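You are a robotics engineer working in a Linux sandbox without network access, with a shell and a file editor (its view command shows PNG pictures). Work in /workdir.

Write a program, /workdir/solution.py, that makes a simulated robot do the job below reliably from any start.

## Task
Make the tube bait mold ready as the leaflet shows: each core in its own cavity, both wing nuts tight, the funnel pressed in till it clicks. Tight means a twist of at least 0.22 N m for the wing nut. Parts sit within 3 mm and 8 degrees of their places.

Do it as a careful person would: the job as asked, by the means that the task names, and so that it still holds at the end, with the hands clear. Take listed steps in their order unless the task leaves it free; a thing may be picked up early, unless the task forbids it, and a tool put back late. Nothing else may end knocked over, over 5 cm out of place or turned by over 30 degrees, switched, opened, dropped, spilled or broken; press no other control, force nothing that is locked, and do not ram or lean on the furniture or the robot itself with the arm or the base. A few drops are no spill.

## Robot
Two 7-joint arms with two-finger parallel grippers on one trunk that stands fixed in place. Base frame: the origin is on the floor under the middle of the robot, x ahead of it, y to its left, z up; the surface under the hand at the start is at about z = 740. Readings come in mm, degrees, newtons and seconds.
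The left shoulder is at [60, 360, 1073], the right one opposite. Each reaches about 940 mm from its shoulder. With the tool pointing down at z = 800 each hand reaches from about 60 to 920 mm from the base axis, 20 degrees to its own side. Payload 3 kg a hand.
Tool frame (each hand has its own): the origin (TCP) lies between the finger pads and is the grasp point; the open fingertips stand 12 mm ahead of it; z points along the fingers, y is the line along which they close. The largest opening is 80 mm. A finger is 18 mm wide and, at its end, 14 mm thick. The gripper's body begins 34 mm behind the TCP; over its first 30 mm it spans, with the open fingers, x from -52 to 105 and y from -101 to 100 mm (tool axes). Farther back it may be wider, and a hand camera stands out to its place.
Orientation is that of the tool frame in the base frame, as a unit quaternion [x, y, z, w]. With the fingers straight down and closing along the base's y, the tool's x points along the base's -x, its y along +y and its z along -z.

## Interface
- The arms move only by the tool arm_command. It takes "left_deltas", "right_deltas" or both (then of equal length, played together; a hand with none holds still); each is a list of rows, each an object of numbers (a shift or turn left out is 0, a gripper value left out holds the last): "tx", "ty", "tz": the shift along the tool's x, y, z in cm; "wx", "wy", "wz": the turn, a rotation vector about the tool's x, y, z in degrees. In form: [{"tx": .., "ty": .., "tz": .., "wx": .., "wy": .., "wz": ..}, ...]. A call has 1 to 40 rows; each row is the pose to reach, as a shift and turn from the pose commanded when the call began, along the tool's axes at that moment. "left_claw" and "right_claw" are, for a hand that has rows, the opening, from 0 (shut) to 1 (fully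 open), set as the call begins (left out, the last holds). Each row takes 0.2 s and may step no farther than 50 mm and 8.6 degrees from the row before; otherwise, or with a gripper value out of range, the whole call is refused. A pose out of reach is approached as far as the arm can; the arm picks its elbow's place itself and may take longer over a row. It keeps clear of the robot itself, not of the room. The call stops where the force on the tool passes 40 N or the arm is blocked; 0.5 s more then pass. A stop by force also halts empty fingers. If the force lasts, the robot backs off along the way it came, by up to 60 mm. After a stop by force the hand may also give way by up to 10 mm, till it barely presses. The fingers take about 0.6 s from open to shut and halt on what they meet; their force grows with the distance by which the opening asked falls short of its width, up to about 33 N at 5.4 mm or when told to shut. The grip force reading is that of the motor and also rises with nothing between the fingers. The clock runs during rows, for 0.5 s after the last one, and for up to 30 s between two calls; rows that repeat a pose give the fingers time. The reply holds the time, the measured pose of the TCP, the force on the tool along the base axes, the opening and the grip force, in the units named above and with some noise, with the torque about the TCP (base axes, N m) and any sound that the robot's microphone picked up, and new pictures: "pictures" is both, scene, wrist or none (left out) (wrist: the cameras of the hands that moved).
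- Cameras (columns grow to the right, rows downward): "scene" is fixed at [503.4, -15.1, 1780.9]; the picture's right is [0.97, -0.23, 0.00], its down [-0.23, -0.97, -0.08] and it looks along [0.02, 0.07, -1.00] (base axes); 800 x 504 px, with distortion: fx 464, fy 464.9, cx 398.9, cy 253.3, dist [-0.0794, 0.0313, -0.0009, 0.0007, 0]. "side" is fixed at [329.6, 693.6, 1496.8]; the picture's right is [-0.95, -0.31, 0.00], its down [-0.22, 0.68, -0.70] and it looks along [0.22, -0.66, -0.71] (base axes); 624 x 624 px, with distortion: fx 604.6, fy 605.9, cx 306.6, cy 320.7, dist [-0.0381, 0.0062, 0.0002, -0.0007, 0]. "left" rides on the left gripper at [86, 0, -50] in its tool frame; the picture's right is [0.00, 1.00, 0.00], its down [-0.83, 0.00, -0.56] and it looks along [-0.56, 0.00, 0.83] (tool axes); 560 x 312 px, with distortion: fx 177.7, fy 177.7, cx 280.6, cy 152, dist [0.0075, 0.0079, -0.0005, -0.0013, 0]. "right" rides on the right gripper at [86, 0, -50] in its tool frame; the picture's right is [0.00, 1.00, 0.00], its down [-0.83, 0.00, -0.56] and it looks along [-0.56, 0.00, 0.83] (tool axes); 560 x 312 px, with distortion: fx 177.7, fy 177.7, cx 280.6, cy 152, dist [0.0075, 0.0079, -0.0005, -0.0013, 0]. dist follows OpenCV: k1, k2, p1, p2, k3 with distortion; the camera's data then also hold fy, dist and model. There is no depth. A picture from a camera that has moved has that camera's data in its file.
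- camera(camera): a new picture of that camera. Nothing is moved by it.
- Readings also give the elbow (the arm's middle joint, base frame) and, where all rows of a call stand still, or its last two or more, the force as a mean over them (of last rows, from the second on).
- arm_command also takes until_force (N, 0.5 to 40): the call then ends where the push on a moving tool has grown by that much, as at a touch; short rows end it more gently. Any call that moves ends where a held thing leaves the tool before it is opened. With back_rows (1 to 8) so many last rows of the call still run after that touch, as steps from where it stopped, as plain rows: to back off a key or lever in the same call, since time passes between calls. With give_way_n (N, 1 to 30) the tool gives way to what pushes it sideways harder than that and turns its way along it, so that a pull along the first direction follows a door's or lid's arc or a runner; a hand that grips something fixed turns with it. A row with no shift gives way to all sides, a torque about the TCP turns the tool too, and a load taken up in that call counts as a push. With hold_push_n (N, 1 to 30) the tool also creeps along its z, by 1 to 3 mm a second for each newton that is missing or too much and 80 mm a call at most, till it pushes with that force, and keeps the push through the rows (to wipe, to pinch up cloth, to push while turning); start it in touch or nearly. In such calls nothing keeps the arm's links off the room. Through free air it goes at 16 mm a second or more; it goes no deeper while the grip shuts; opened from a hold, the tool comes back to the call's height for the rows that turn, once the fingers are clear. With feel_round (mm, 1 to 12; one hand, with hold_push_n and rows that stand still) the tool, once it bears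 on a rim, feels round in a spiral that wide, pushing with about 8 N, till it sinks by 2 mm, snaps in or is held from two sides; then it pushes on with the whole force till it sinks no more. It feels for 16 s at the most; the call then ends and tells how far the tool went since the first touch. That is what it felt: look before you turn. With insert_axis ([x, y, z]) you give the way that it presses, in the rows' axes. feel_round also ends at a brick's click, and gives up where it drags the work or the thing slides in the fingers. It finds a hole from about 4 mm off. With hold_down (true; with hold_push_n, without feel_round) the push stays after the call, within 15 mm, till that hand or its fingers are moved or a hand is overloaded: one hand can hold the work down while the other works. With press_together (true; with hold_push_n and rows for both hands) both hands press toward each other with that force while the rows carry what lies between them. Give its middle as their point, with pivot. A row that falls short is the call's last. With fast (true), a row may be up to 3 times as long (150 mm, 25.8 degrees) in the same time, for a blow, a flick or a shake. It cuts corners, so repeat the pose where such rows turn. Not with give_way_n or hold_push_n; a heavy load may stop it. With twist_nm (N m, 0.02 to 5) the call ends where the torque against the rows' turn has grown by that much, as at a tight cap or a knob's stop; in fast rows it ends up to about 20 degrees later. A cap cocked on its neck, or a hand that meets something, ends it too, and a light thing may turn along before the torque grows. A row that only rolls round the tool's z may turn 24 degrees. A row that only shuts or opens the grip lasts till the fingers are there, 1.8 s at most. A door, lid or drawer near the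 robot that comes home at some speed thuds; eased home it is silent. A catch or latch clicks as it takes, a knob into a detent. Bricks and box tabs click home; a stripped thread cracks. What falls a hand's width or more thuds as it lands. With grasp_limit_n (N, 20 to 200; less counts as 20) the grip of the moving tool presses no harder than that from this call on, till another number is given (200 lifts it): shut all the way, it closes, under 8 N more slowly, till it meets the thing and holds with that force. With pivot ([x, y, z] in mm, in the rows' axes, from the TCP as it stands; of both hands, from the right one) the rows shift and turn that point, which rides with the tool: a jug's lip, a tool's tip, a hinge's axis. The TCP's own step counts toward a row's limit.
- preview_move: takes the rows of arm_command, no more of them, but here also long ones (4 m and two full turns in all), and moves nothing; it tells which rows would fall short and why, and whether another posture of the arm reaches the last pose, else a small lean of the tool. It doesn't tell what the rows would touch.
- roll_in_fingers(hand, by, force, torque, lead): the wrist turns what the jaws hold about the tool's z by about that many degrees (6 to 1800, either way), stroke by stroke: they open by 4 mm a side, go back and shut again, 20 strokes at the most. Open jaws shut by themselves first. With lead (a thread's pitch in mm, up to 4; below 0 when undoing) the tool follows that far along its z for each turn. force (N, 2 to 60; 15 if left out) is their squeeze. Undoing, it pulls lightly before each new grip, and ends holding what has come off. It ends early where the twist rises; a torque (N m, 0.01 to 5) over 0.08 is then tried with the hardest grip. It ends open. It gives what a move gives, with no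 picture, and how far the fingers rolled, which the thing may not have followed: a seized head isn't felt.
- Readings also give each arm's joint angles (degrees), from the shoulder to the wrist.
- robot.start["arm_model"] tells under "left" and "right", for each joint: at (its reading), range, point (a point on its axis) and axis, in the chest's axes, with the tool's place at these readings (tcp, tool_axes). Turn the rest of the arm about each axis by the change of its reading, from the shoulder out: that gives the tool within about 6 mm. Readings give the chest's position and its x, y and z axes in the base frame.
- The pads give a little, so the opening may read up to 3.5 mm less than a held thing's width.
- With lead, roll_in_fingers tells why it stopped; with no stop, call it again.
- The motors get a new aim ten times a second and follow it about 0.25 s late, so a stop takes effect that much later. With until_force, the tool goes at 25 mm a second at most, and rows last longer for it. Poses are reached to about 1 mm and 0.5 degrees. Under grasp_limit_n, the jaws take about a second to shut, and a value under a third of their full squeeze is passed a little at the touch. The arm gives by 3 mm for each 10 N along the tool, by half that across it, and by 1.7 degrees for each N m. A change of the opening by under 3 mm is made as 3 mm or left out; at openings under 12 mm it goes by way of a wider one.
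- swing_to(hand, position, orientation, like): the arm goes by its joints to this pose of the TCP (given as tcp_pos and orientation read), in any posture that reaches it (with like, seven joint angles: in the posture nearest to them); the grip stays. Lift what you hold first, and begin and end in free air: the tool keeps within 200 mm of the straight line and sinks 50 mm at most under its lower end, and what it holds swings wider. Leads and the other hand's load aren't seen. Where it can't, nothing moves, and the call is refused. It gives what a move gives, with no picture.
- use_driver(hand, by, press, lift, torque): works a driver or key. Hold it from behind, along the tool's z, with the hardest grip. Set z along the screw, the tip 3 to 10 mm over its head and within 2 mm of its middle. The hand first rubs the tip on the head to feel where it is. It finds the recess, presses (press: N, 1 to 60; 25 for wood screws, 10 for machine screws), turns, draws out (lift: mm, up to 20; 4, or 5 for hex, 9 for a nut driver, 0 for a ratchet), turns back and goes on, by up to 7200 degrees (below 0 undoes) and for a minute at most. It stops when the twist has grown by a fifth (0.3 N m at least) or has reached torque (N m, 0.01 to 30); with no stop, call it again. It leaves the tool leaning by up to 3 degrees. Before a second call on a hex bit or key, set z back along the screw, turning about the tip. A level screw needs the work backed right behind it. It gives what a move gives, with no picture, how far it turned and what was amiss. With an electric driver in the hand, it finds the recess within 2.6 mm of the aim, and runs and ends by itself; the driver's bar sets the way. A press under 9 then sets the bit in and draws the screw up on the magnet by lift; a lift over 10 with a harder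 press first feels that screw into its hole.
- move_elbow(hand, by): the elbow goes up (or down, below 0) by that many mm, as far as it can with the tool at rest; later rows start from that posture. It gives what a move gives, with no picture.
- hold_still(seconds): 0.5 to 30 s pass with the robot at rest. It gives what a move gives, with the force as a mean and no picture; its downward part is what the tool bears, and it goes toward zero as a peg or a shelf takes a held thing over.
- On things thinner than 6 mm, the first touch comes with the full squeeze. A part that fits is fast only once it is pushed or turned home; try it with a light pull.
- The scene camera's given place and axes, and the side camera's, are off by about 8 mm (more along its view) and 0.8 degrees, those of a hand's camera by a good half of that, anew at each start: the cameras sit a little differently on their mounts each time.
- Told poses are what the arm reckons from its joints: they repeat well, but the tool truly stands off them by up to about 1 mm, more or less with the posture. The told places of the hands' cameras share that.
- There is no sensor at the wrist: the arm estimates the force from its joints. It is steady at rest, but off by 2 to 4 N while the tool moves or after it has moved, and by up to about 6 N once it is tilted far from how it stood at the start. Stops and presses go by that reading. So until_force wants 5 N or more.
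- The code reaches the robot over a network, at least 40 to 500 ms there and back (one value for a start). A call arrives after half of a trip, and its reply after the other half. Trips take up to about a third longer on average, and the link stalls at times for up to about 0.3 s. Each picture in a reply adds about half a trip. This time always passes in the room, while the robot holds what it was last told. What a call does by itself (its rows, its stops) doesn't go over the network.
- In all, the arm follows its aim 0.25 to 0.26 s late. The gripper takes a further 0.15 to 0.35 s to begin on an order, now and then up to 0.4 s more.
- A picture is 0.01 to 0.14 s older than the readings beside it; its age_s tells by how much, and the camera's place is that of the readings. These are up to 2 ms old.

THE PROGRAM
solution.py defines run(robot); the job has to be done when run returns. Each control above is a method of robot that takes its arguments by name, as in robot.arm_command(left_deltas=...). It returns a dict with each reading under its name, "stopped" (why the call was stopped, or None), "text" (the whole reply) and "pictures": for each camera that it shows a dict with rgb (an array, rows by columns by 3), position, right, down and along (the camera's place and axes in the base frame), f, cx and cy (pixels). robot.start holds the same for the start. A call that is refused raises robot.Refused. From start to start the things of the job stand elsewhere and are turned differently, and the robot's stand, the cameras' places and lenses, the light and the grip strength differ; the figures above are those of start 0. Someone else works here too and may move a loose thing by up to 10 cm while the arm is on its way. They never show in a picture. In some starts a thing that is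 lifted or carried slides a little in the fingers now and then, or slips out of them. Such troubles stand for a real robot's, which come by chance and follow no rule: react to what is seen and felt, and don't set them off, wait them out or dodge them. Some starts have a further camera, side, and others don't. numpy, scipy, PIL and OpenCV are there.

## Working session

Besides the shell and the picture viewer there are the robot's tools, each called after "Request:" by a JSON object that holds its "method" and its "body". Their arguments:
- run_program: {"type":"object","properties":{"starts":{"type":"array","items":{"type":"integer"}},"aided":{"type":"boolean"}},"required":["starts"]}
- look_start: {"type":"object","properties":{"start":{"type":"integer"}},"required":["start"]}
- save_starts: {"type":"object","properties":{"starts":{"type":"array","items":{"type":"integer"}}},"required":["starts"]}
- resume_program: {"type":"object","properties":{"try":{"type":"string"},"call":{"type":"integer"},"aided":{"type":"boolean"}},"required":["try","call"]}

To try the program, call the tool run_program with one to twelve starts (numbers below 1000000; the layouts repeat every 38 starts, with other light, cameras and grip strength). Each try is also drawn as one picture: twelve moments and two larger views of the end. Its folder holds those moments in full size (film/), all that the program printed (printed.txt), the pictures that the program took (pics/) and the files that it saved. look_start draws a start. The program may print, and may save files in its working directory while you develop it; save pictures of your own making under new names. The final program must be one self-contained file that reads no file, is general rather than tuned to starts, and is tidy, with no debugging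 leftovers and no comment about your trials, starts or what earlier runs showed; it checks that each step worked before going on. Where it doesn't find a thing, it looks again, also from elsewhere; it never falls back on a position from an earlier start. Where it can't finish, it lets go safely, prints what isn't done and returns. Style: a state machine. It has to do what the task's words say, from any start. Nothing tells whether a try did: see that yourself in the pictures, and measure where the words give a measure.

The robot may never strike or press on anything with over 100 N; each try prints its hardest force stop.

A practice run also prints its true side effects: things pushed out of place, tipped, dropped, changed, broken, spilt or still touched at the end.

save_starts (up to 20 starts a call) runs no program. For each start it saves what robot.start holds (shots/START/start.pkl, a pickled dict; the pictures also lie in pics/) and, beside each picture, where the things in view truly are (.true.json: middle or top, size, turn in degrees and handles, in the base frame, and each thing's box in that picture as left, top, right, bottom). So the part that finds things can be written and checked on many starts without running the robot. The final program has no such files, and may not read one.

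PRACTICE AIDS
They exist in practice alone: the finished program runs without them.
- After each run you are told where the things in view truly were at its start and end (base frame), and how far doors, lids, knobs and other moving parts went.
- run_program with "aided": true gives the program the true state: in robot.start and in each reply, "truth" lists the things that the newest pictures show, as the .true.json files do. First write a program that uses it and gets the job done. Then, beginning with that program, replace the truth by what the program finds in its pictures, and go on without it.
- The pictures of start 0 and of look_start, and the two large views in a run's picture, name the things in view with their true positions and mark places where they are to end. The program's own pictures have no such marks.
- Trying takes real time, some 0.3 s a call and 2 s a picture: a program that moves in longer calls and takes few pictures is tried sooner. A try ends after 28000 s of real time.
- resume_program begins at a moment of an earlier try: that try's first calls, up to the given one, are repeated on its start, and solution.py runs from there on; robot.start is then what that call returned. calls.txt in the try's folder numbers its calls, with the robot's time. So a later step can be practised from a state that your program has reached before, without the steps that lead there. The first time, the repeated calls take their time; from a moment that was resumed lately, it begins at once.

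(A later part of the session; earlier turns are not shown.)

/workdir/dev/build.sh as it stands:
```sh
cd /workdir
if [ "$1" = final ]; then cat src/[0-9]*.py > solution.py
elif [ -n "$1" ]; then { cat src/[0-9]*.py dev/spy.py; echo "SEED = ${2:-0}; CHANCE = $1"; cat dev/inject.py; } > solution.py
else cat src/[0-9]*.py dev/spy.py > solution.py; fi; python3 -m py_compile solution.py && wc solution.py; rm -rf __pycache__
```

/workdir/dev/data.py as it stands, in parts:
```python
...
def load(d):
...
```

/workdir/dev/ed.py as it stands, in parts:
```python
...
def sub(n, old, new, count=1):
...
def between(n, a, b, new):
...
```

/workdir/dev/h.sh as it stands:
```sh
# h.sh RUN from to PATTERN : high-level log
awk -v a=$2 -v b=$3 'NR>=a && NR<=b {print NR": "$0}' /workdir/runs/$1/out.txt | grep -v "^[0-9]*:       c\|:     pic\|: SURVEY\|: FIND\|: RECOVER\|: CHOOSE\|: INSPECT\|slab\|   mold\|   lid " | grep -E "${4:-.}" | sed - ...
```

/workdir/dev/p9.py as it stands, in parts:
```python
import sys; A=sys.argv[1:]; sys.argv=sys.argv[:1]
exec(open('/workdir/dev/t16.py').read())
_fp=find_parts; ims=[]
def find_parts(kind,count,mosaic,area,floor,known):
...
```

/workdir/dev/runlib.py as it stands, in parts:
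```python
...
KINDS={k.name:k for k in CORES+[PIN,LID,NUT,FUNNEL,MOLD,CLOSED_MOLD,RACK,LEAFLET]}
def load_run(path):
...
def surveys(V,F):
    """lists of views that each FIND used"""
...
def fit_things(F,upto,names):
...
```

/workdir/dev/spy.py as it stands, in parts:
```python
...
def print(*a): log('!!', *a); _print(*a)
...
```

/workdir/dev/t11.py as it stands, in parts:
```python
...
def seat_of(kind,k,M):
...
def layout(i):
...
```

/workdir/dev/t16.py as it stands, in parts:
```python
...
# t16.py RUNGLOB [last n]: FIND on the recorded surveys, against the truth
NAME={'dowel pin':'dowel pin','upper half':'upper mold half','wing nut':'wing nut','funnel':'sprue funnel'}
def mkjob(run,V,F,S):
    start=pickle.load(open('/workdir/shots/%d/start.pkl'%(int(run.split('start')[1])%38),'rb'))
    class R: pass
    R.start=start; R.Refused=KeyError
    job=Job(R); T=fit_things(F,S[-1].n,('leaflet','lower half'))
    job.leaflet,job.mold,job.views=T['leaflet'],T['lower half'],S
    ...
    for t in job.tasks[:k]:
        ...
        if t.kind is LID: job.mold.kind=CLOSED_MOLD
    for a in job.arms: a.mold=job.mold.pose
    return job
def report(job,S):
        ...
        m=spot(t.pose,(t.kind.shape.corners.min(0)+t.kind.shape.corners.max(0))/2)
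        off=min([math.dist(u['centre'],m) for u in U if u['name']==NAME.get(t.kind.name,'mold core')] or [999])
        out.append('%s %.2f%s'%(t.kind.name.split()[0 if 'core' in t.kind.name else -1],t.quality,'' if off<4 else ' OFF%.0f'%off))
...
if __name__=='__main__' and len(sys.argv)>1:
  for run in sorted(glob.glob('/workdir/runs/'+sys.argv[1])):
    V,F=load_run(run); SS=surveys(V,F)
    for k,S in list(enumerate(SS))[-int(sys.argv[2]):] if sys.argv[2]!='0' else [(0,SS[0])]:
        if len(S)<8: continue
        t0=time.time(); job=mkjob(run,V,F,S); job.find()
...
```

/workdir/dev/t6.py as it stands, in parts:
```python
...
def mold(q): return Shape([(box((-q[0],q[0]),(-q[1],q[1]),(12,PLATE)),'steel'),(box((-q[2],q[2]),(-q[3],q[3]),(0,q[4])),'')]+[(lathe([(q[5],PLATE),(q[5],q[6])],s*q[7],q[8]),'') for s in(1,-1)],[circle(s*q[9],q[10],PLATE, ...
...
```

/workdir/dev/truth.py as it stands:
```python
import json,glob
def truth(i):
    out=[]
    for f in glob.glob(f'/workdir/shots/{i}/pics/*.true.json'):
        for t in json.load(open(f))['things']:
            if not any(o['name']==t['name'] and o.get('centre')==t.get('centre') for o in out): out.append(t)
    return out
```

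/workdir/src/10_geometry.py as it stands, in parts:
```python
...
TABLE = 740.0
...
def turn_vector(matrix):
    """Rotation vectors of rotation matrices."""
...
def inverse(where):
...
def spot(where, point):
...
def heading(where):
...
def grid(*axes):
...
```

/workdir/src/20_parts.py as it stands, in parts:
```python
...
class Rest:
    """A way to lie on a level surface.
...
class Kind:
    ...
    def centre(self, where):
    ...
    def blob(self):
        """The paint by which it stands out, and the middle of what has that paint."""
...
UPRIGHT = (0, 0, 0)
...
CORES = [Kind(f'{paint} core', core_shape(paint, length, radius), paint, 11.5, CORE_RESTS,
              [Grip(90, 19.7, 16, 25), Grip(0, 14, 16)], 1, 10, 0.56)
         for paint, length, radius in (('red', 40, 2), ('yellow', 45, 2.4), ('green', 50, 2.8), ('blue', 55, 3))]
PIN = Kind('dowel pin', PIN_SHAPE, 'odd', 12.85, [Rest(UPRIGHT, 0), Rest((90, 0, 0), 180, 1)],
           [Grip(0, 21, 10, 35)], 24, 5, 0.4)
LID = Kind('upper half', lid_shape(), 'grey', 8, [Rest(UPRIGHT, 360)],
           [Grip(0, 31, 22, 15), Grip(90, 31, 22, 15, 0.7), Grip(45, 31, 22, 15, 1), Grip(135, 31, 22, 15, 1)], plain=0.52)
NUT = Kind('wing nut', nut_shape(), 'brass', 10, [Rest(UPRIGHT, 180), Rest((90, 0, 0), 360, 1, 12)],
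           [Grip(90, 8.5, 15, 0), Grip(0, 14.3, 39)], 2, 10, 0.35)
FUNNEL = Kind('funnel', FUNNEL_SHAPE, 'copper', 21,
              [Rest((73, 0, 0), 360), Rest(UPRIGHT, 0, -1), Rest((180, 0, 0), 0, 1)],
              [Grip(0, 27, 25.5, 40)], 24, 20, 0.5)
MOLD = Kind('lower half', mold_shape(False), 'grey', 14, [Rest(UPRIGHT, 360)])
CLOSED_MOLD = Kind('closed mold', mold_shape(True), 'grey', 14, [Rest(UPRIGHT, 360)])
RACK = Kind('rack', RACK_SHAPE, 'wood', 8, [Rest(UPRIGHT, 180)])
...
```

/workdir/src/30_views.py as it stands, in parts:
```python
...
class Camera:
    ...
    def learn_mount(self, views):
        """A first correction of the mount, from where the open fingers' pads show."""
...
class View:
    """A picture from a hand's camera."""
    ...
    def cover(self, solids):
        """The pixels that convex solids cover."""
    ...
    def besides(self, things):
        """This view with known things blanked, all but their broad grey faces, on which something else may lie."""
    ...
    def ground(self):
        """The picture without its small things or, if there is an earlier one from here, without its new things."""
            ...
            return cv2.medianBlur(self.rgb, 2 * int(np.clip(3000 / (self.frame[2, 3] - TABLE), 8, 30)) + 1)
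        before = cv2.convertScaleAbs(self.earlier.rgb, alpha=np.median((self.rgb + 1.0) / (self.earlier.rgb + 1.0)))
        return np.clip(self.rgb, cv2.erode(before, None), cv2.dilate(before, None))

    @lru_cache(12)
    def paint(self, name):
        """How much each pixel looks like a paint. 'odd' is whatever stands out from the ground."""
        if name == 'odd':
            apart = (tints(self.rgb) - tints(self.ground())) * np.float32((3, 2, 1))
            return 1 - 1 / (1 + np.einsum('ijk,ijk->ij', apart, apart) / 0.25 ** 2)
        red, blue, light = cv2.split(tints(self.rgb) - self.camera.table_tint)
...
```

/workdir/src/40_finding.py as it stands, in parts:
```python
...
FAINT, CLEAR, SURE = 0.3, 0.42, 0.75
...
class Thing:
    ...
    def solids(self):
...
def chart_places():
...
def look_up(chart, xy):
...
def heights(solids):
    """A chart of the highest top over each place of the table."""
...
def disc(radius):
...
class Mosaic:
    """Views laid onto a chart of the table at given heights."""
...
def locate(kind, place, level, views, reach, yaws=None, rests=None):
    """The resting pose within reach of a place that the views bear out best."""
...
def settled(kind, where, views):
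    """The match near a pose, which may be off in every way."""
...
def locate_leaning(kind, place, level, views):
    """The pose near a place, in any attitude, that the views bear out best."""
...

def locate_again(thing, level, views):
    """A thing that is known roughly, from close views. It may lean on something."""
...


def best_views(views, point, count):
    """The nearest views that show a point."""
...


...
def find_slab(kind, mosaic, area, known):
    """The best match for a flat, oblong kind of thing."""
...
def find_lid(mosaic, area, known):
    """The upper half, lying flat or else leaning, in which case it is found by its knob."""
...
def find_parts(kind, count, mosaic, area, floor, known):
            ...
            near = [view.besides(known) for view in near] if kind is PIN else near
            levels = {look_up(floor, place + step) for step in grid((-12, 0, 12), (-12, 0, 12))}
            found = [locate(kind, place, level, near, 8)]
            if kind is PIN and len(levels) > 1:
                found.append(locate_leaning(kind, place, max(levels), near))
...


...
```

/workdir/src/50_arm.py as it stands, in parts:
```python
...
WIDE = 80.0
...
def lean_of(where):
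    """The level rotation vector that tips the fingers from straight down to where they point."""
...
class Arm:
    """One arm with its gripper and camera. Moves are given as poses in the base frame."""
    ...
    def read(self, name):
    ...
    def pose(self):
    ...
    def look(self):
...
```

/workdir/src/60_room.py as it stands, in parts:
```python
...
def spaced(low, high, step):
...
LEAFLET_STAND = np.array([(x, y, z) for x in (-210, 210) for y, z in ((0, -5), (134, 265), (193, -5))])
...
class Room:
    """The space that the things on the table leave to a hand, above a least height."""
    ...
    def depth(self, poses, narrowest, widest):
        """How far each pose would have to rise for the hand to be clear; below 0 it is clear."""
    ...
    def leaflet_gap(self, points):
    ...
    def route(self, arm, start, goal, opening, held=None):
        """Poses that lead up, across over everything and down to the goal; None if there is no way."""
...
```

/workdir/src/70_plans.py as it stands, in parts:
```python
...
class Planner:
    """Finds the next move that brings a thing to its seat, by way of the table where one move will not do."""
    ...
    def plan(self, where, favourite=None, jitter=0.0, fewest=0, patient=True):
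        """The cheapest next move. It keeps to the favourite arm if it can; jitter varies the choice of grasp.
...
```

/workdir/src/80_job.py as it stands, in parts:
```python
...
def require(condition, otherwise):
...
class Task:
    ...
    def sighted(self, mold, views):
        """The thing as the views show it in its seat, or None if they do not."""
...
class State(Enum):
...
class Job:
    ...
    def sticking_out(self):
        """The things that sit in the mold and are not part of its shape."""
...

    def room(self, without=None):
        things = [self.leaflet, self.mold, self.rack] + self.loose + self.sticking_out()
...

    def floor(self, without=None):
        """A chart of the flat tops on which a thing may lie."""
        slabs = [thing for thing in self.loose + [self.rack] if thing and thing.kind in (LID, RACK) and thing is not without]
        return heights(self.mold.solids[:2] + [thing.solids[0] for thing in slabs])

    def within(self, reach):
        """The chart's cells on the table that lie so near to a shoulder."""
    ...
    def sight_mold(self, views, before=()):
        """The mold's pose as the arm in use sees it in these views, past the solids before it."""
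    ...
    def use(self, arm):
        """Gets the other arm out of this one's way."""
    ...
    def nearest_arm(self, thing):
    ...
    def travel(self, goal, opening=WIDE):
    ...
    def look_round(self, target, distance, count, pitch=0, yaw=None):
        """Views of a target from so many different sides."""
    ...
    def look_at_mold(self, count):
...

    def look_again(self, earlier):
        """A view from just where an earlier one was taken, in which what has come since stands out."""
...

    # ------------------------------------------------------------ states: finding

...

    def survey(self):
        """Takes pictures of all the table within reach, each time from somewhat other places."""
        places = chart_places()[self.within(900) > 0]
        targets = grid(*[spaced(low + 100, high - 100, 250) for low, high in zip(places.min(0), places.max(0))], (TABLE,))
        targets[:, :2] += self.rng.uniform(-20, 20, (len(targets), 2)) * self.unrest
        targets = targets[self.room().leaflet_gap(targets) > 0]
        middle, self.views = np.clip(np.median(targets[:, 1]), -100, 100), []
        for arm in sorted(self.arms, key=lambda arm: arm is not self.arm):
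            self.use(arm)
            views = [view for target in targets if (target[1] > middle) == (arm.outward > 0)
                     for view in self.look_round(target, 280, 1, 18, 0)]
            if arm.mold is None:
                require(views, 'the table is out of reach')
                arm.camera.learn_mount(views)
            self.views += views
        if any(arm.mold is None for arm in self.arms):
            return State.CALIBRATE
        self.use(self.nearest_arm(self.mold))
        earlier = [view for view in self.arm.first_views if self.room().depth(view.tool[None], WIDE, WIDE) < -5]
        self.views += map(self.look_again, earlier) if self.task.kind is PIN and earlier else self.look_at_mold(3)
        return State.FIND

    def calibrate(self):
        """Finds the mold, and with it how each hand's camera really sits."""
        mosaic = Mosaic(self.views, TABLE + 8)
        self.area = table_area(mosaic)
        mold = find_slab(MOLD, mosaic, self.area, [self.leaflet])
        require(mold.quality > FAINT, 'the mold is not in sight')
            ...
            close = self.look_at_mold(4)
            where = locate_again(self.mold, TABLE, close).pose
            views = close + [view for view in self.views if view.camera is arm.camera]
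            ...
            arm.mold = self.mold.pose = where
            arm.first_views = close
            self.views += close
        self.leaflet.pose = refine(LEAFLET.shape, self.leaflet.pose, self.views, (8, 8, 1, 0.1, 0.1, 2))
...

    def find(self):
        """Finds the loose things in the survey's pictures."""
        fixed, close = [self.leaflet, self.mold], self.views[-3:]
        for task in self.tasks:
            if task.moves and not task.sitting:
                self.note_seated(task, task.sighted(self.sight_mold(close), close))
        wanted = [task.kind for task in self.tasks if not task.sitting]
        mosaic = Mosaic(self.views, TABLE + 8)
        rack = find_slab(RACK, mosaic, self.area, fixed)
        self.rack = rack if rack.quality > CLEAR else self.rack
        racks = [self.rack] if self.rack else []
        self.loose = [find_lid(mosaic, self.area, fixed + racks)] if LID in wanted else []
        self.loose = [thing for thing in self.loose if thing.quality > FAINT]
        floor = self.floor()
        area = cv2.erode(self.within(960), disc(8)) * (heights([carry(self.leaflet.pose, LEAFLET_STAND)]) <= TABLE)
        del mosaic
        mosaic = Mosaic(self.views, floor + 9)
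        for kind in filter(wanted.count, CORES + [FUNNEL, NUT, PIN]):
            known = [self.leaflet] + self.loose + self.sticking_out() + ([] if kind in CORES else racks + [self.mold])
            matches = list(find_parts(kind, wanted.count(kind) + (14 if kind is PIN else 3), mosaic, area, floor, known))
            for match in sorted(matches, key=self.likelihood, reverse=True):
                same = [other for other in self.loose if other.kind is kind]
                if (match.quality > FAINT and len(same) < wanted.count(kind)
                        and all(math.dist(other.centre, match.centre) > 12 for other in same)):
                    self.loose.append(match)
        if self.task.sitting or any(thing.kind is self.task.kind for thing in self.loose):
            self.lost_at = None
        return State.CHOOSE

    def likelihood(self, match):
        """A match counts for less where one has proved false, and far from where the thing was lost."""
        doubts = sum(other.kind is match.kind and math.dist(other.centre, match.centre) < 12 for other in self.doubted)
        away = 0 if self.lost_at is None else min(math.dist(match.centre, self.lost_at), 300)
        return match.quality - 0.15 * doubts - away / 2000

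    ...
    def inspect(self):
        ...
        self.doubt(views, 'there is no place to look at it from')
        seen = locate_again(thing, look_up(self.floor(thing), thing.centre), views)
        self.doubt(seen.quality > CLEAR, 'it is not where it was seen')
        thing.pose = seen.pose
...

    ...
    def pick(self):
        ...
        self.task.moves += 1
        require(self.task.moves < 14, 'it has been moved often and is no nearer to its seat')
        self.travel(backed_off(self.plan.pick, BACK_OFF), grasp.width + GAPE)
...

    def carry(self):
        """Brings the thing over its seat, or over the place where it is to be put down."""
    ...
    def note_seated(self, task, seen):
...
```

View /workdir/view/a.png

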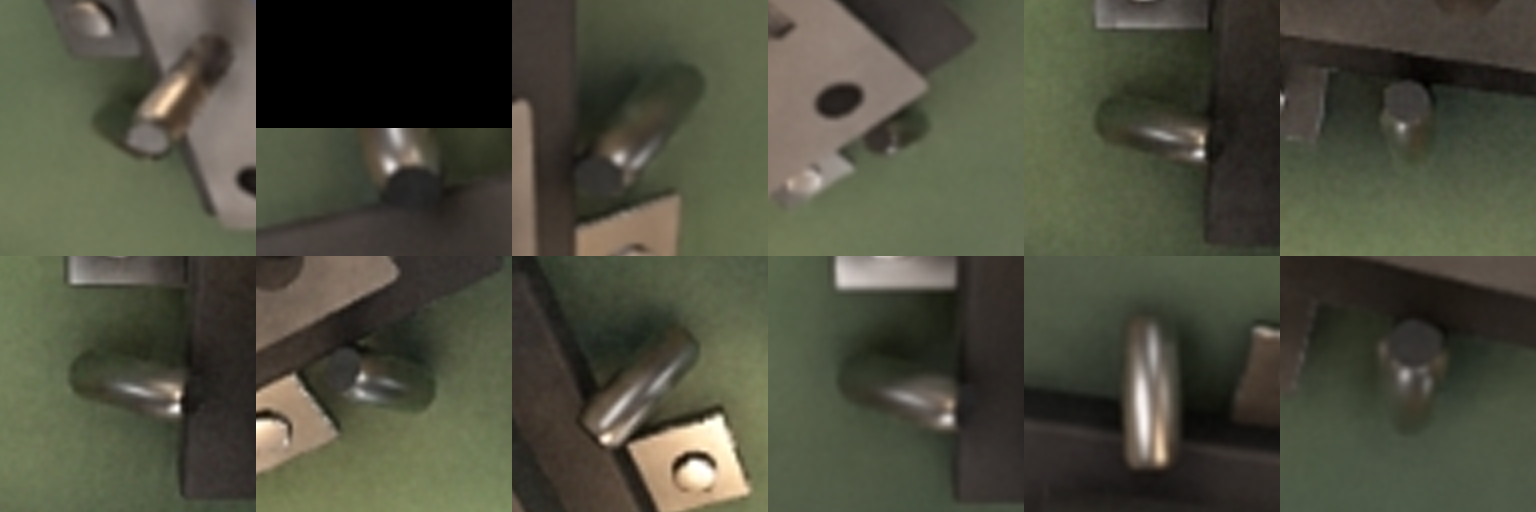

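```bash
cd /workdir && cat > dev/t18.py <<'E'
import sys; A=sys.argv[1:]; sys.argv=sys.argv[:1]
exec(open('/workdir/dev/t16.py').read())
# t18.py RUNGLOB...: INSPECT fits of things that do not stand, resting against leaning
NAME.update({k.name:'mold core' for k in CORES})
for run in sorted(r for a in A for r in glob.glob('/workdir/runs/'+a)):
    V,F=load_run(run); last={}
    for i,e in enumerate(F):
        if e['fit']=='found': last.setdefault((e['kind'],),[]).append(e)
        if e['fit']!='again' or e['kind'] not in NAME or e['kind']=='upper half': continue
        k=KINDS[e['kind']]; views=[V[n] for n in e['views']]
        U=[u for v in views for u in v.truth if u['name']==NAME[k.name]]
        mid=lambda w: spot(w,(k.shape.corners.min(0)+k.shape.corners.max(0))/2)
        u=min(U,key=lambda u:math.dist(u['centre'],mid(e['pose']))) if U else dict(centre=(0,0,0),tilt=-1)
        off=math.dist(u['centre'],mid(e['pose']))
        if off<2 and e['q']>.75: continue
        T=fit_things(F,views[0].n,('leaflet','lower half','rack')); mold=T['lower half']
        fl=heights(mold.solids[:2]+[T['rack'].solids[0]]); c=k.centre(e['pose']); lv=look_up(fl,c)
        prior=min(last[(k.name,)][-2:],key=lambda f:math.dist(k.centre(f['pose']),c))
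        out=[]
        for vs in [views]+([[v.besides([mold,T['rack'],T['leaflet']]) for v in views]] if k is PIN else []):
            r=locate(k,c,lv,vs,11); s=settled(k,prior['pose'],vs); l=locate_leaning(k,spot(e['pose'],k.blob[1]),lv,vs)
            out.append(' '.join('%s %.2f/%.0f o%.0f'%(n,t.quality,t.score,min(99,math.dist(u['centre'],mid(t.pose)))) for n,t in(('R',r),('S',s),('L',l))))
        steps=len({look_up(fl,c[:2]+s) for s in grid((-12,0,12),(-12,0,12))})
        print(run[-11:].replace('start',''),views[0].n,k.name.split()[-1],'tilt',u['tilt'],'st',steps,'|',' | '.join(out),flush=True)
E
(python3 dev/t18.py '022_start1*' '022_start2[12]' > /tmp/a.txt &  python3 dev/t18.py '022_start2[3456]' > /tmp/b.txt; wait); cat /tmp/a.txt /tmp/b.txt
```

```text
022_18 41 core tilt 0 st 1 | R 0.16/-59 o12 S 0.00/-152 o57 L 0.26/-12 o21
022_18 77 pin tilt 0 st 1 | R 0.45/46 o0 S 0.39/24 o15 L 0.54/69 o2 | R 0.42/38 o0 S 0.39/24 o15 L 0.57/61 o7
022_18 104 pin tilt 54 st 2 | R 0.36/20 o8 S 0.51/40 o1 L 0.49/45 o17 | R 0.35/16 o8 S 0.45/31 o1 L 0.31/8 o21
022_18 125 pin tilt 54 st 1 | R 0.64/113 o72 S 0.38/30 o81 L 0.63/109 o77 | R 0.64/113 o72 S 0.35/22 o81 L 0.66/125 o77
022_18 148 pin tilt 54 st 2 | R 0.48/60 o8 S 0.62/120 o1 L 0.53/64 o28 | R 0.44/48 o8 S 0.51/81 o1 L 0.21/-19 o27
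022_18 151 pin tilt 54 st 2 | R 0.51/78 o8 S 0.59/110 o1 L 0.50/69 o8 | R 0.43/52 o6 S 0.51/82 o1 L 0.49/73 o3
022_18 174 pin tilt 0 st 1 | R 0.35/19 o99 S 0.27/-6 o99 L 0.45/52 o99 | R 0.30/7 o99 S 0.24/-15 o99 L 0.39/35 o99
022_18 196 pin tilt 54 st 1 | R 0.34/18 o99 S 0.56/79 o99 L 0.66/132 o99 | R 0.34/18 o99 S 0.56/79 o99 L 0.66/132 o99
022_19 24 core tilt 0 st 1 | R 0.02/-97 o81 S 0.00/-135 o99 L 0.01/-67 o92
022_19 81 pin tilt 90 st 1 | R 0.50/38 o99 S 0.49/37 o99 L 0.50/36 o99 | R 0.28/3 o99 S 0.26/0 o99 L 0.28/3 o99
022_19 97 pin tilt 90 st 1 | R 0.45/29 o99 S 0.30/5 o99 L 0.40/23 o99 | R 0.24/-4 o99 S 0.15/-21 o99 L 0.22/-4 o99
022_19 113 pin tilt 0 st 1 | R 0.32/12 o99 S 0.52/66 o99 L 0.61/109 o99 | R 0.32/12 o99 S 0.52/66 o99 L 0.61/109 o99
022_19 130 pin tilt 0 st 1 | R 0.45/59 o99 S 0.37/29 o99 L 0.60/114 o99 | R 0.45/59 o99 S 0.37/29 o99 L 0.59/104 o99
022_19 147 pin tilt 0 st 1 | R 0.23/-11 o99 S 0.18/-27 o99 L 0.35/21 o99 | R 0.23/-11 o99 S 0.18/-27 o99 L 0.35/21 o99
022_19 164 pin tilt 90 st 1 | R 0.52/49 o99 S 0.48/40 o99 L 0.59/52 o99 | R 0.34/14 o99 S 0.32/9 o99 L 0.39/21 o99
022_21 86 core tilt 0 st 1 | R 0.90/297 o2 S 0.93/308 o1 L 0.93/308 o1
022_21 91 core tilt 0 st 1 | R 0.87/311 o3 S 0.95/347 o1 L 0.95/348 o1
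022_21 204 pin tilt 0 st 3 | R 0.64/86 o1 S 0.65/88 o1 L 0.60/76 o2 | R 0.58/72 o1 S 0.58/72 o1 L 0.58/72 o1
022_21 211 pin tilt 0 st 1 | R 0.65/49 o99 S 0.41/20 o99 L 0.54/36 o99 | R 0.65/49 o99 S 0.41/20 o99 L 0.54/36 o99
022_21 303 nut tilt 0 st 1 | R 0.65/167 o1 S -0.00/-144 o48 L 0.76/227 o1
022_21 319 nut tilt 0 st 1 | R 0.73/208 o1 S 0.00/-116 o78 L 0.85/277 o1
022_21 339 nut tilt 0 st 1 | R 0.72/199 o1 S 0.71/193 o2 L 0.82/243 o1
022_21 358 nut tilt 0 st 1 | R 0.71/272 o1 S 0.70/268 o1 L 0.77/320 o1
022_21 362 nut tilt 0 st 1 | R 0.70/271 o1 S -0.01/-98 o99 L 0.74/295 o1
022_22 34 core tilt 0 st 1 | R 0.79/260 o2 S 0.82/277 o3 L 0.90/321 o3
022_22 100 pin tilt 90 st 1 | R 0.63/117 o2 S -0.00/-85 o82 L 0.76/161 o2 | R 0.63/117 o2 S -0.00/-85 o82 L 0.76/161 o2
022_22 110 pin tilt 0 st 1 | R 0.71/102 o1 S 0.86/140 o2 L 0.86/140 o2 | R 0.71/102 o1 S 0.86/140 o2 L 0.86/140 o2
022_22 132 pin tilt 90 st 2 | R 0.71/87 o1 S 0.51/58 o1 L 0.74/96 o8 | R 0.69/82 o1 S 0.48/50 o1 L 0.67/76 o2
022_22 153 pin tilt 90 st 2 | R 0.42/42 o99 S 0.52/77 o99 L 0.58/95 o99 | R 0.28/1 o99 S 0.27/-4 o99 L 0.33/17 o99
022_22 176 pin tilt 90 st 2 | R 0.30/6 o99 S 0.36/26 o99 L 0.41/45 o99 | R 0.21/-26 o99 S 0.20/-27 o99 L 0.27/-5 o99
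022_22 198 pin tilt 90 st 1 | R 0.32/12 o99 S 0.39/35 o99 L 0.63/112 o99 | R 0.32/12 o99 S 0.39/35 o99 L 0.63/112 o99
022_22 220 pin tilt 90 st 2 | R 0.32/13 o99 S 0.21/-26 o99 L 0.44/54 o99 | R 0.23/-17 o99 S 0.15/-46 o99 L 0.30/6 o99
022_23 94 pin tilt 90 st 1 | R 0.68/127 o2 S 0.63/110 o2 L 0.74/147 o1 | R 0.68/127 o2 S 0.63/110 o2 L 0.74/147 o1
022_23 98 pin tilt -1 st 1 | R 1.00/247 o99 S 0.00/-91 o99 L 1.09/279 o99 | R 1.00/247 o99 S 0.00/-91 o99 L 1.09/279 o99
022_23 104 pin tilt 0 st 1 | R 0.47/38 o99 S 0.17/-18 o99 L 0.42/33 o99 | R 0.47/38 o99 S 0.17/-18 o99 L 0.42/33 o99
022_23 125 pin tilt 0 st 1 | R 0.47/37 o99 S 0.56/56 o99 L 0.70/87 o99 | R 0.47/37 o99 S 0.56/56 o99 L 0.70/87 o99
022_23 168 pin tilt 90 st 1 | R 0.75/158 o2 S 0.68/125 o3 L 0.79/170 o2 | R 0.75/158 o2 S 0.68/125 o3 L 0.79/170 o2
022_23 215 nut tilt 90 st 1 | R 0.66/182 o2 S 0.85/278 o3 L 0.85/278 o3
022_23 245 nut tilt 90 st 1 | R 0.81/257 o0 S 0.00/-56 o99 L 1.00/351 o3
022_23 266 nut tilt 0 st 1 | R 0.70/280 o1 S 0.70/277 o1 L 0.78/337 o2
022_23 298 funnel tilt -1 st 1 | R 0.82/224 o99 S 0.77/209 o99 L 0.78/214 o99
022_23 319 funnel tilt 73 st 1 | R 0.95/361 o1 S 1.13/476 o2 L 1.14/481 o2
022_24 69 pin tilt 0 st 2 | R 0.29/4 o13 S 0.53/59 o0 L 0.50/51 o19 | R 0.30/7 o10 S 0.38/23 o0 L 0.26/-5 o18
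022_24 104 pin tilt 0 st 1 | R 0.81/124 o1 S 0.19/1 o99 L 1.03/180 o2 | R 0.81/124 o1 S 0.10/-3 o99 L 1.03/180 o2
022_24 164 nut tilt 90 st 1 | R 0.78/362 o2 S 0.05/-184 o99 L 1.06/572 o3
022_24 185 nut tilt 120 st 1 | R 0.67/283 o2 S 0.92/462 o2 L 1.03/518 o4
022_24 189 nut tilt 120 st 1 | R 0.66/270 o1 S 0.01/-214 o37 L 1.03/527 o3
022_24 193 nut tilt 0 st 1 | R 0.69/271 o1 S 0.01/-230 o40 L 0.70/282 o2
022_24 201 nut tilt 180 st 1 | R 0.40/53 o4 S 0.24/-24 o5 L 0.84/252 o2
022_24 210 nut tilt -1 st 1 | R 0.31/11 o99 S 0.01/-137 o99 L 0.87/253 o99
022_24 225 nut tilt 180 st 1 | R 0.32/13 o7 S -0.00/-126 o44 L 0.71/194 o2
022_24 228 nut tilt -1 st 1 | R 0.32/14 o99 S 0.01/-118 o99 L 0.74/202 o99
022_24 231 nut tilt -1 st 1 | R 0.32/14 o99 S 0.01/-124 o99 L 0.90/266 o99
022_24 258 nut tilt 180 st 1 | R 0.43/71 o6 S 0.18/-51 o2 L 0.79/228 o2
022_24 277 nut tilt 180 st 1 | R 0.35/40 o5 S 0.18/-71 o1 L 0.83/350 o2
022_24 317 nut tilt 180 st 1 | R 0.29/2 o7 S 0.17/-78 o2 L 0.82/348 o2
022_25 162 pin tilt 90 st 1 | R 0.68/101 o1 S 0.65/92 o1 L 0.69/103 o1 | R 0.68/101 o1 S 0.65/92 o1 L 0.69/103 o1
022_25 219 nut tilt 0 st 1 | R 0.59/142 o0 S 0.01/-134 o69 L 0.74/228 o1
022_25 245 nut tilt 0 st 1 | R 0.68/173 o1 S -0.00/-70 o99 L 0.75/208 o1
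022_25 248 nut tilt 0 st 1 | R 0.70/186 o0 S 0.00/0 o99 L 0.77/224 o2
022_25 258 nut tilt 0 st 1 | R 0.63/159 o1 S 0.01/-109 o99 L 0.76/211 o1
022_25 283 nut tilt 0 st 1 | R 0.03/-111 o62 S 0.01/-127 o84 L 0.07/-84 o74
022_26 95 pin tilt 0 st 1 | R 0.62/82 o1 S 0.64/85 o0 L 0.43/34 o18 | R 0.48/48 o1 S 0.48/49 o0 L 0.45/37 o11
022_26 100 pin tilt 0 st 2 | R 0.40/29 o99 S 0.25/-6 o99 L 0.52/52 o99 | R 0.17/-23 o99 S 0.14/-35 o99 L 0.21/-13 o99
022_26 121 pin tilt 0 st 2 | R 0.48/42 o99 S 0.49/42 o99 L 0.60/61 o99 | R 0.24/-4 o99 S 0.32/9 o99 L 0.36/16 o99
022_26 142 pin tilt 0 st 1 | R 0.36/23 o67 S 0.38/30 o73 L 0.41/41 o74 | R 0.22/-18 o71 S 0.26/-7 o73 L 0.29/3 o74
022_26 164 pin tilt 0 st 1 | R 0.32/13 o99 S 0.29/1 o99 L 0.41/36 o99 | R 0.32/11 o99 S 0.23/-19 o99 L 0.32/12 o99
022_26 185 pin tilt 0 st 1 | R 0.38/31 o68 S 0.50/58 o67 L 0.41/39 o72 | R 0.25/-8 o66 S 0.33/13 o67 L 0.30/7 o73
022_26 206 pin tilt 0 st 1 | R 0.46/49 o99 S 0.59/87 o99 L 0.66/120 o99 | R 0.46/49 o99 S 0.59/87 o99 L 0.66/120 o99
```

```bash
cd /workdir && cat dev/ed.py && rm -rf src_022 && cp -r src src_022 && cat > /tmp/e1.py <<'E'
exec(open('/workdir/dev/ed.py').read())
sub(30,'''        before = cv2.convertScaleAbs(self.earlier.rgb, alpha=np.median((self.rgb + 1.0) / (self.earlier.rgb + 1.0)))
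        return np.clip(self.rgb, cv2.erode(before, None), cv2.dilate(before, None))
''','''        before = cv2.convertScaleAbs(self.earlier.rgb, alpha=np.median((self.rgb + 1.0) / (self.earlier.rgb + 1.0)))
        return np.clip(self.rgb, cv2.erode(before, None), cv2.dilate(before, None))

    def wiped(self, things):
        """This view as it would be without some small things."""
        covered = cv2.dilate(self.cover([solid for thing in things for solid in thing.solids]), np.ones((9, 9), np.uint8))
        picture = dict(self.picture, rgb=np.where(covered[..., None], self.ground(), self.rgb))
        return View(picture, self.camera, self.tool, self.opening)
''')
between(40,'def locate_again','def best_views','''def levels_near(floor, place):
    return {look_up(floor, place[:2] + step) for step in grid((-12, 0, 12), (-12, 0, 12))}


def locate_again(thing, floor, views):
    """A thing that is known roughly, from close views. It may lean on something, most readily on a step."""
    kind, level = thing.kind, look_up(floor, thing.centre)
    yaws = heading(thing.pose) + grid((0, 180), (-4, -2, 0, 2, 4)).sum(1) if kind.radius > 60 else None
    resting = locate(kind, thing.centre, level, views, 11, yaws)
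    if kind is MOLD:
        return resting
    found = [settled(kind, where, views) for where in (resting.pose, thing.pose)]
    if max(match.quality for match in found + [resting]) < SURE:
        found.append(locate_leaning(kind, spot(thing.pose, kind.blob[1]), level, views))
    leaning = max(found, key=lambda match: match.score)
    margin = 0.05 if len(levels_near(floor, thing.centre)) > 1 else 0.15
    return leaning if leaning.quality > resting.quality + margin else resting


''')
sub(40,'''            levels = {look_up(floor, place + step) for step in grid((-12, 0, 12), (-12, 0, 12))}
            found = [locate(kind, place, level, near, 8)]
''','''            found, levels = [locate(kind, place, level, near, 8)], levels_near(floor, place)
''')
sub(20,"[Rest(UPRIGHT, 180), Rest((90, 0, 0), 360, 1, 12)]","[Rest(UPRIGHT, 180), Rest((90, 0, 0), 360, 1, 12), Rest((180, 0, 0), 180, 2)]")
between(80,'    def look_again','    # ------------------------------------------------------------ states: finding','''    def look_again(self):
        """Views from just where the arm took its first ones, in which what has come since stands out."""
        arm, room, views = self.arm, self.room(), []
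        for first in arm.first_views:
            if room.depth(first.tool[None], WIDE, WIDE) < -5 and room.route(arm, arm.pose, first.tool, WIDE):
                self.travel(first.tool)
                views.append(arm.look())
                views[-1].earlier = first
        return views

''')
between(80,'    def survey','    def calibrate','''    def survey(self):
        """Takes pictures of all the table within reach, each time from somewhat other places.

        A pin is hard to tell from the mold, so every other search for one repeats the first pictures.
        """
        places = chart_places()[self.within(900) > 0]
        targets = grid(*[spaced(low + 100, high - 100, 250) for low, high in zip(places.min(0), places.max(0))], (TABLE,))
        targets[:, :2] += self.rng.uniform(-20, 20, (len(targets), 2)) * self.unrest
        targets = targets[self.room().leaflet_gap(targets) > 0]
        middle, self.views = np.clip(np.median(targets[:, 1]), -100, 100), []
        repeat = self.task.kind is PIN and self.task.setbacks % 2
        for arm in sorted(self.arms, key=lambda arm: arm is not self.arm):
            self.use(arm)
            own = [target for target in targets if (target[1] > middle) == (arm.outward > 0)]
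            views = self.look_again() if repeat else [view for target in own for view in self.look_round(target, 280, 1, 18, 0)]
            if arm.mold is None:
                require(views, 'the table is out of reach')
                arm.camera.learn_mount(views)
            self.views += views
        if any(arm.mold is None for arm in self.arms):
            return State.CALIBRATE
        if not repeat:
            self.use(self.nearest_arm(self.mold))
            self.views += self.look_at_mold(3)
        return State.FIND

''')
sub(80,"where = locate_again(self.mold, TABLE, close).pose","where = locate_again(self.mold, heights([]), close).pose")
sub(80,"            arm.first_views = close\n","")
between(80,'    def find(self)','    def likelihood','''    def find(self):
        """Finds the loose things in the survey's pictures."""
        fixed = [self.leaflet, self.mold]
        close = best_views([view for view in self.views if view.camera is self.arm.camera], self.mold.centre, 3)
        for task in self.tasks:
            if task.moves and not task.sitting:
                self.note_seated(task, task.sighted(self.sight_mold(close), close))
        wanted = [task.kind for task in self.tasks if not task.sitting]
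        mosaic = Mosaic(self.views, TABLE + 8)
        rack = find_slab(RACK, mosaic, self.area, fixed)
        self.rack = rack if rack.quality > CLEAR else self.rack
        lids = [find_lid(mosaic, self.area, fixed + [self.rack] * bool(self.rack))] if LID in wanted else []
        self.loose = [lid for lid in lids if lid.quality > FAINT]
        floor = self.floor()
        area = cv2.erode(self.within(960), disc(8)) * (heights([carry(self.leaflet.pose, LEAFLET_STAND)]) <= TABLE)
        del mosaic
        mosaic = Mosaic(self.views, floor + 9)
        for kind in filter(wanted.count, CORES + [FUNNEL, NUT, PIN]):
            known = self.things(self.mold, self.rack) if kind in CORES else self.things()
            matches = list(find_parts(kind, wanted.count(kind) + (14 if kind is PIN else 3), mosaic, area, floor, known))
            for match in sorted(matches, key=self.likelihood, reverse=True):
                same = [other for other in self.loose if other.kind is kind]
                if (match.quality > FAINT and len(same) < wanted.count(kind)
                        and all(math.dist(other.centre, match.centre) > 12 for other in same)):
                    self.loose.append(match)
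        if self.task.sitting or any(thing.kind is self.task.kind for thing in self.loose):
            self.lost_at = None
        if not any(task.moves for task in self.tasks):
            early = [thing for thing in self.loose if thing.kind in CORES + [PIN]]
            for arm in self.arms:
                arm.first_views = arm.first_views or [view.wiped(early) for view in self.views if view.camera is arm.camera]
        return State.CHOOSE

''')
between(80,'    def room(self','    def floor','''    def things(self, *without):
        things = [self.leaflet, self.mold, self.rack] + self.loose + self.sticking_out()
        return [thing for thing in things if thing and thing not in without]

    def room(self, without=None):
        lid_astray = self.task.kind is LID and self.lost_at is not None
        return Room(self.things(without), TABLE + 105 * lid_astray)

''')
sub(80,"slabs = [thing for thing in self.loose + [self.rack] if thing and thing.kind in (LID, RACK) and thing is not without]","slabs = [thing for thing in self.things(without) if thing.kind in (LID, RACK)]")
sub(80,'''        seen = locate_again(thing, look_up(self.floor(thing), thing.centre), views)
''','''        views = [view.besides(self.things(thing)) for view in views] if thing.kind is PIN else views
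        seen = locate_again(thing, self.floor(thing), views)
''')
sub(80,"require(self.task.moves < 14,","require(self.task.moves < 7 + 3 * self.task.setbacks,")
sub(80,'''        if not any(task.moves for task in self.tasks):
            early = [thing for thing in self.loose if thing.kind in CORES + [PIN]]
            for arm in self.arms:
                arm.first_views = arm.first_views or [view.wiped(early) for view in self.views if view.camera is arm.camera]
''','''        early = [thing for thing in self.loose if thing.kind in CORES + [PIN]]
        for arm in self.arms:
            arm.first_views = arm.first_views or [view.wiped(early) for view in self.views if view.camera is arm.camera]
''')
E
python3 /tmp/e1.py && sh dev/build.sh && cat dev/t11.py
```

```text
import glob
def path(n): return glob.glob('/workdir/src/%s_*'%n)[0]
def sub(n, old, new, count=1):
    p=path(n); s=open(p).read(); assert s.count(old)>=1, (p, old[:70]); open(p,'w').write(s.replace(old,new,count))
def between(n, a, b, new):
    p=path(n); s=open(p).read(); i=s.index(a); j=s.index(b,i); open(p,'w').write(s[:i]+new+s[j:])
 2024 12013 99860 solution.py
exec(open('/workdir/dev/lib.py').read())
from truth import truth
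import types
def seat_of(kind,k,M):
    if kind in CORES: return M@pose((*POCKETS[CORES.index(kind)],PLATE-8))
    if kind is PIN: return M@pose((*DOWELS[k],PLATE-11))
    if kind is LID: return M@pose((0,0,PLATE))
    if kind is NUT: return M@pose((*STUDS[k],51))
    if kind is FUNNEL: return M@pose((*SPRUE,LID_TOP-9))
def layout(i):
    T=true_things(truth(i)); M=[t for t in T if t.kind is MOLD]
    if not M: return None
    M=M[0]
    if not any(t.kind is LEAFLET for t in T):
        x=max(M.pose[0,3]+175,max(t.centre[0] for t in T if abs(t.centre[1]-M.pose[1,3]-30)<230)+60)
        T.append(Thing(LEAFLET,flat_pose(x,M.pose[1,3]+30,TABLE,-90)))
    area=np.zeros(CHART_SIZE,np.uint8); a=cell_of(M.pose[:2,3]+(-240,-520)); b=cell_of(M.pose[:2,3]+(450,480)); area[a[0]:b[0],a[1]:b[1]]=1
    return T,M,area
if __name__=='__main__':
  for i in map(int,sys.argv[1:]):
    s=pickle.load(open(f'shots/{i}/start.pkl','rb')); robot=types.SimpleNamespace(start=s)
    arms=[Arm(robot,h) for h in('left','right')]
    L=layout(i)
    if not L: continue
    T,M,area=L; out=[]
    rng=np.random.default_rng(0); t00=time.time()
    jobs=[(k,0) for k in CORES]+[(PIN,0),(PIN,1),(LID,0),(NUT,0),(NUT,1),(FUNNEL,0)]; done=set()
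    for kind,k in jobs:
        t=[t for t in T if t.kind is kind and t not in done][0]; txt=kind.name[:3]+':'
        for n in range(5):
            t0=time.time(); seat=seat_of(kind,k,M.pose); P=Planner(kind,arms,Room([o for o in T if o is not t]),area,seat,rng); p=P.plan(t.pose)
            if not p: txt+='NONE(%d,%d)'%tuple(t.centre[:2]); t.pose=seat; break
            txt+='%s%.1f%s%s'%(p.arm.side[0],p.cost,'L' if p.grasp.loose else '','(%.0fs)'%(time.time()-t0) if time.time()-t0>4 else '')
            t.pose=p.goal
            if p.seats: break
        done.add(t); out.append(txt)
    print(i,' '.join(out),'%.0fs'%(time.time()-t00),flush=True)
```

```bash
cd /workdir && python3 - <<'E'
s=open('dev/t16.py').read()
s=s.replace("    for a in job.arms: a.mold=job.mold.pose\n","""    for a in job.arms: a.mold=job.mold.pose; a.first_views=[0]
    job.arm.camera=S[-1].camera
    S0=surveys(V,F)[0]
    if job.task.kind is PIN and S[0].n!=S0[0].n:
        early=[Thing(KINDS[e['kind']],e['pose']) for e in F if e['fit']=='found' and max(e['views'])<=S0[-1].n and KINDS[e['kind']] in CORES+[PIN]]
        for v in S:
            for o in S0:
                d=inverse(o.tool)@v.tool
                if o.camera is v.camera and np.linalg.norm(d[:3,3])<2 and np.linalg.norm(turn_vector(d[:3,:3]))<1: v.earlier=o.wiped(early)
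""")
s=s.replace("if len(S)<8: continue","if len(S)<8 or len(sys.argv)>3 and sys.argv[3] not in S[-1].e['task']: continue")
open('dev/t16.py','w').write(s)
E
(python3 dev/t16.py '022_start2[356]' 20 pin > /tmp/a.txt 2>&1 &  (python3 dev/t16.py '022_start18' 20 pin; python3 dev/t16.py '022_start2[124]' 20 pin) > /tmp/b.txt 2>&1; wait); cat /tmp/a.txt /tmp/b.txt | sed 's/half [0-9.]*, funnel [0-9.]*, nut [0-9.]*, nut [0-9.]*,//'
```

```text
022_start23 1 first dowel pin |  pin 1.03, pin 1.00 20s
022_start23 2 first dowel pin |  pin 1.03, pin 0.89 24s
022_start23 3 second dowel pin |  pin 1.00 20s
022_start23 4 second dowel pin |  pin 1.00 21s
022_start23 5 second dowel pin |  pin 0.78 21s
022_start25 4 first dowel pin |  pin 1.01, pin 0.50 OFF93 17s
022_start25 5 second dowel pin |  pin 0.75 OFF17 19s
022_start26 2 first dowel pin |  pin 0.86, pin 0.61 17s
022_start26 3 second dowel pin |  pin 0.77 15s
022_start26 4 second dowel pin |  pin 0.78 16s
022_start26 5 second dowel pin |  pin 0.80 15s
022_start26 6 second dowel pin |  pin 0.77 21s
022_start26 7 second dowel pin |  pin 0.81 20s
022_start18 2 second dowel pin |  pin 0.60 19s
022_start18 3 second dowel pin |  pin 0.56 22s
022_start18 4 second dowel pin |  pin 0.58 18s
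022_start18 5 second dowel pin |  pin 0.59 18s
022_start18 6 second dowel pin |  pin 0.55 21s
022_start21 7 first dowel pin |  pin 0.84, pin 0.50 OFF364 19s
022_start21 8 second dowel pin |  pin 0.89 15s
022_start21 9 second dowel pin |  pin 0.68 15s
022_start22 1 first dowel pin |  pin 0.92, pin 0.88 19s
022_start22 2 first dowel pin |  pin 0.93, pin 0.85 18s
022_start22 3 second dowel pin |  pin 0.63 20s
022_start22 4 second dowel pin |  pin 0.55 22s
022_start22 5 second dowel pin |  pin 0.50 OFF82 26s
022_start22 6 second dowel pin |  pin 0.56 21s
022_start22 7 second dowel pin |  pin 0.50 OFF203 25s
022_start24 1 first dowel pin |  pin 0.96, pin 0.60 20s
022_start24 2 second dowel pin |  pin 0.87 21s
```

```bash
cd /workdir && cat > dev/t19.py <<'E'
import sys; A=sys.argv[1:]; __name__='x'
exec(open('/workdir/dev/t11.py').read())
# t19.py KIND REST layouts: plans from a rest at random free places
kind={'nut':NUT,'funnel':FUNNEL,'pin':PIN,'core':CORES[3]}[A[0]]; rest=kind.rests[int(A[1])]
for i in map(int,A[2:]):
    s=pickle.load(open(f'shots/{i}/start.pkl','rb')); robot=types.SimpleNamespace(start=s)
    arms=[Arm(robot,h) for h in('left','right')]
    L=layout(i)
    if not L: continue
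    T,M,area=L; T=[t for t in T if t.kind not in CORES+[PIN,LID]]; M.kind=CLOSED_MOLD if kind in(NUT,FUNNEL) else MOLD; rng=np.random.default_rng(i); out=[]; t00=time.time()
    for case in range(3):
        room=Room(T)
        while True:
            p=M.pose[:2,3]+rng.uniform((-190,-300),(170,300))
            if look_up(cv2.dilate(room.tops,disc(26)),p)<=TABLE and room.leaflet_gap(np.append(p,745)[None])>25: break
        w=kind.resting(rest,*p,TABLE,rng.uniform(0,360)); txt=''
        for n in range(6):
            P=Planner(kind,arms,room,area,seat_of(kind,0,M.pose),rng); p=P.plan(w,None,.7,0,n==0)
            if not p: txt+='NONE'; break
            txt+='%s%.1f%s'%(p.arm.side[0],p.cost,'L' if p.grasp.loose else '')
            if n==0: txt+='[w%.0f %.0f>%.0f]'%(p.grasp.width,np.linalg.norm(lean_of(p.pick)),np.linalg.norm(lean_of(p.goal@p.grasp.tool)))
            w=p.goal
            if p.seats: break
        out.append(txt)
    print(i,' '.join(out),'%.0fs'%(time.time()-t00),flush=True)
E
(python3 dev/t19.py nut 2 24 1 > /tmp/a.txt 2>&1 & python3 dev/t19.py nut 2 3 7 > /tmp/b.txt 2>&1; wait); cat /tmp/a.txt /tmp/b.txt; sh dev/h.sh 022_start24 1030 1500 "again|plan|judge|!!" 150 | head -30
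```

```text
24 l1.6L[w15 0>0]r1.6Lr1.6Ll1.5Ll1.6Lr1.5L l2.8L[w15 12>12]l1.5Ll1.6Lr1.7Lr1.5Lr1.7L l1.6L[w15 0>0]l1.5Lr1.5Lr1.5Ll1.5Lr1.5L 225s
3 l1.5L[w15 0>0]l1.6Lr1.6Lr1.6Ll1.6Ll1.5L l1.8L[w15 12>12]l1.6Ll1.5Ll1.7Ll1.5Ll1.6L r2.9L[w18 0>0]l1.6Ll1.6Ll1.6Ll1.5Ll1.5L 235s
7 l1.6L[w15 0>0]r1.6Lr1.5Lr1.5Ll1.7Lr1.6L l1.6L[w15 12>12]r1.5Ll1.5Ll1.7Ll1.6Ll1.5L l1.7L[w15 12>12]l1.5Lr1.6Ll1.5Ll1.7Ll1.7L 203s
1091: plan right cost 5.8 to [500. 230. 750.] w 39 pick [459.4 248.9 756. ] lean [-15.7 -42.2] [45. -0.]
1109: again wing nut q0.92 [465.7 248.6 749.1] yaw -106 tilt 105 | off [-0.3 0.6 2.1] yaw -109 tilt 120 [185, 186, 187]
1110: plan right cost 6.6 to [500. 230. 747.6] w 39 pick [463.2 249.4 755.7] lean [ -4.4 -14.5] [ 0. -0.]
1117: judge wing nut q0.87 [464.4 248.8 749.2] yaw -107 tilt 105 | off [-1.6 0.8 2.2] yaw -109 tilt 120 [188]
1128: plan right cost 5.7 to [510. 240. 750.] w 39 pick [493.8 233.6 756.1] lean [-22.5 -39. ] [ 22.5 -39. ]
1140: again wing nut q0.65 [498.9 230.9 747.6] yaw -123 tilt 90 | off [-0.1 -0.1 0.6] yaw -122 tilt 120 [189, 190, 191]
1141: plan right cost 4.8 to [500. 230. 750.] w 39 pick [493.2 234.6 755.8] lean [-27.4 -41.9] [40. -0.]
1148: judge wing nut q0.90 [498. 231.8 747.6] yaw -123 tilt 90 | off [-1. 0.8 0.6] yaw -122 tilt 120 [192]
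1160: plan left cost 0.1 seats w 15 pick [500. 230. 754.] lean [ 0. -0.] [ 0.1 -0.1]
1178: again wing nut q0.69 [498.6 224.3 750.3] yaw -0 tilt 0 | off [-0.4 -0.7 -0.7] yaw 174 tilt 0 [193, 194, 195]
1179: plan left cost 0.2 seats w 15 pick [498.6 224.3 753.3] lean [ 0. -0.] [ 0.1 -0.1]
1185: judge wing nut q0.59 [499.5 224.4 750.2] yaw -0 tilt 0 | off [ 0.5 -0.6 -0.8] yaw 174 tilt 0 [196]
1403: plan right cost 4.4 to [ 530. -180. 750.] w 39 pick [ 565.5 -221. 756.6] lean [18. 23.5] [30. 52.]
1414: again wing nut q0.84 [ 565.3 -221.8 752.9] yaw -118 tilt 179 | off [0.3 1.2 1.9] yaw -117 tilt 180 [201, 202]
1415: plan right cost 1.5 to [ 530. -190. 752.1] loose w 15 pick [ 565.4 -221.8 759.4] lean [0. 0.] [0. 0.]
1422: judge wing nut q0.70 [ 565.3 -222. 752.9] yaw -119 tilt 179 | off [0.3 1. 1.9] yaw -117 tilt 180 [203]
1432: plan left cost 1.5 to [ 530. -190. 752.1] loose w 15 pick [ 530.1 -190. 757.6] lean [0. 0.] [0. 0.]
1444: again wing nut q0.80 [ 529.1 -190.7 750.1] yaw -117 tilt 180 | off [-0.9 0.3 -0.9] yaw -118 tilt 180 [204, 205]
1445: plan left cost 1.5 to [ 520. -180. 752.1] loose w 15 pick [ 529.2 -190.8 756.6] lean [0. 0.] [-0. 0.]
1452: judge wing nut q0.68 [ 529. -190.3 750.1] yaw -117 tilt 180 | off [-1. 0.7 -0.9] yaw -118 tilt 180 [206]
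1462: plan left cost 1.5 to [ 510. -180. 752.1] loose w 15 pick [ 520.1 -180. 757.6] lean [-0. 0.] [-0. 0.]
1471: again wing nut q0.87 [ 520.6 -179.7 749.3] yaw -92 tilt 178 | off [-0.4 -0.7 -1.7] yaw -95 tilt 180 [207, 208]
1472: plan left cost 1.5 to [ 520. -180. 752.3] loose w 15 pick [ 520.4 -179.7 755.8] lean [-0. -0.] [-0. -0.]
1479: judge wing nut q0.78 [ 521.2 -179.7 749.4] yaw -92 tilt 178 | off [ 0.2 -0.7 -1.6] yaw -95 tilt 180 [209]
1489: plan left cost 1.5 to [ 520. -180. 752.3] loose w 15 pick [ 519.8 -180. 757.8] lean [-0. -0.] [-0. -0.]
1498: again wing nut q0.87 [ 520. -179.9 749.9] yaw -97 tilt 177 [210, 211]
1499: plan left cost 1.5 to [ 520. -180. 752.2] loose w 15 pick [ 519.5 -179.9 756.4] lean [-0. -0.] [-0. -0.]
```

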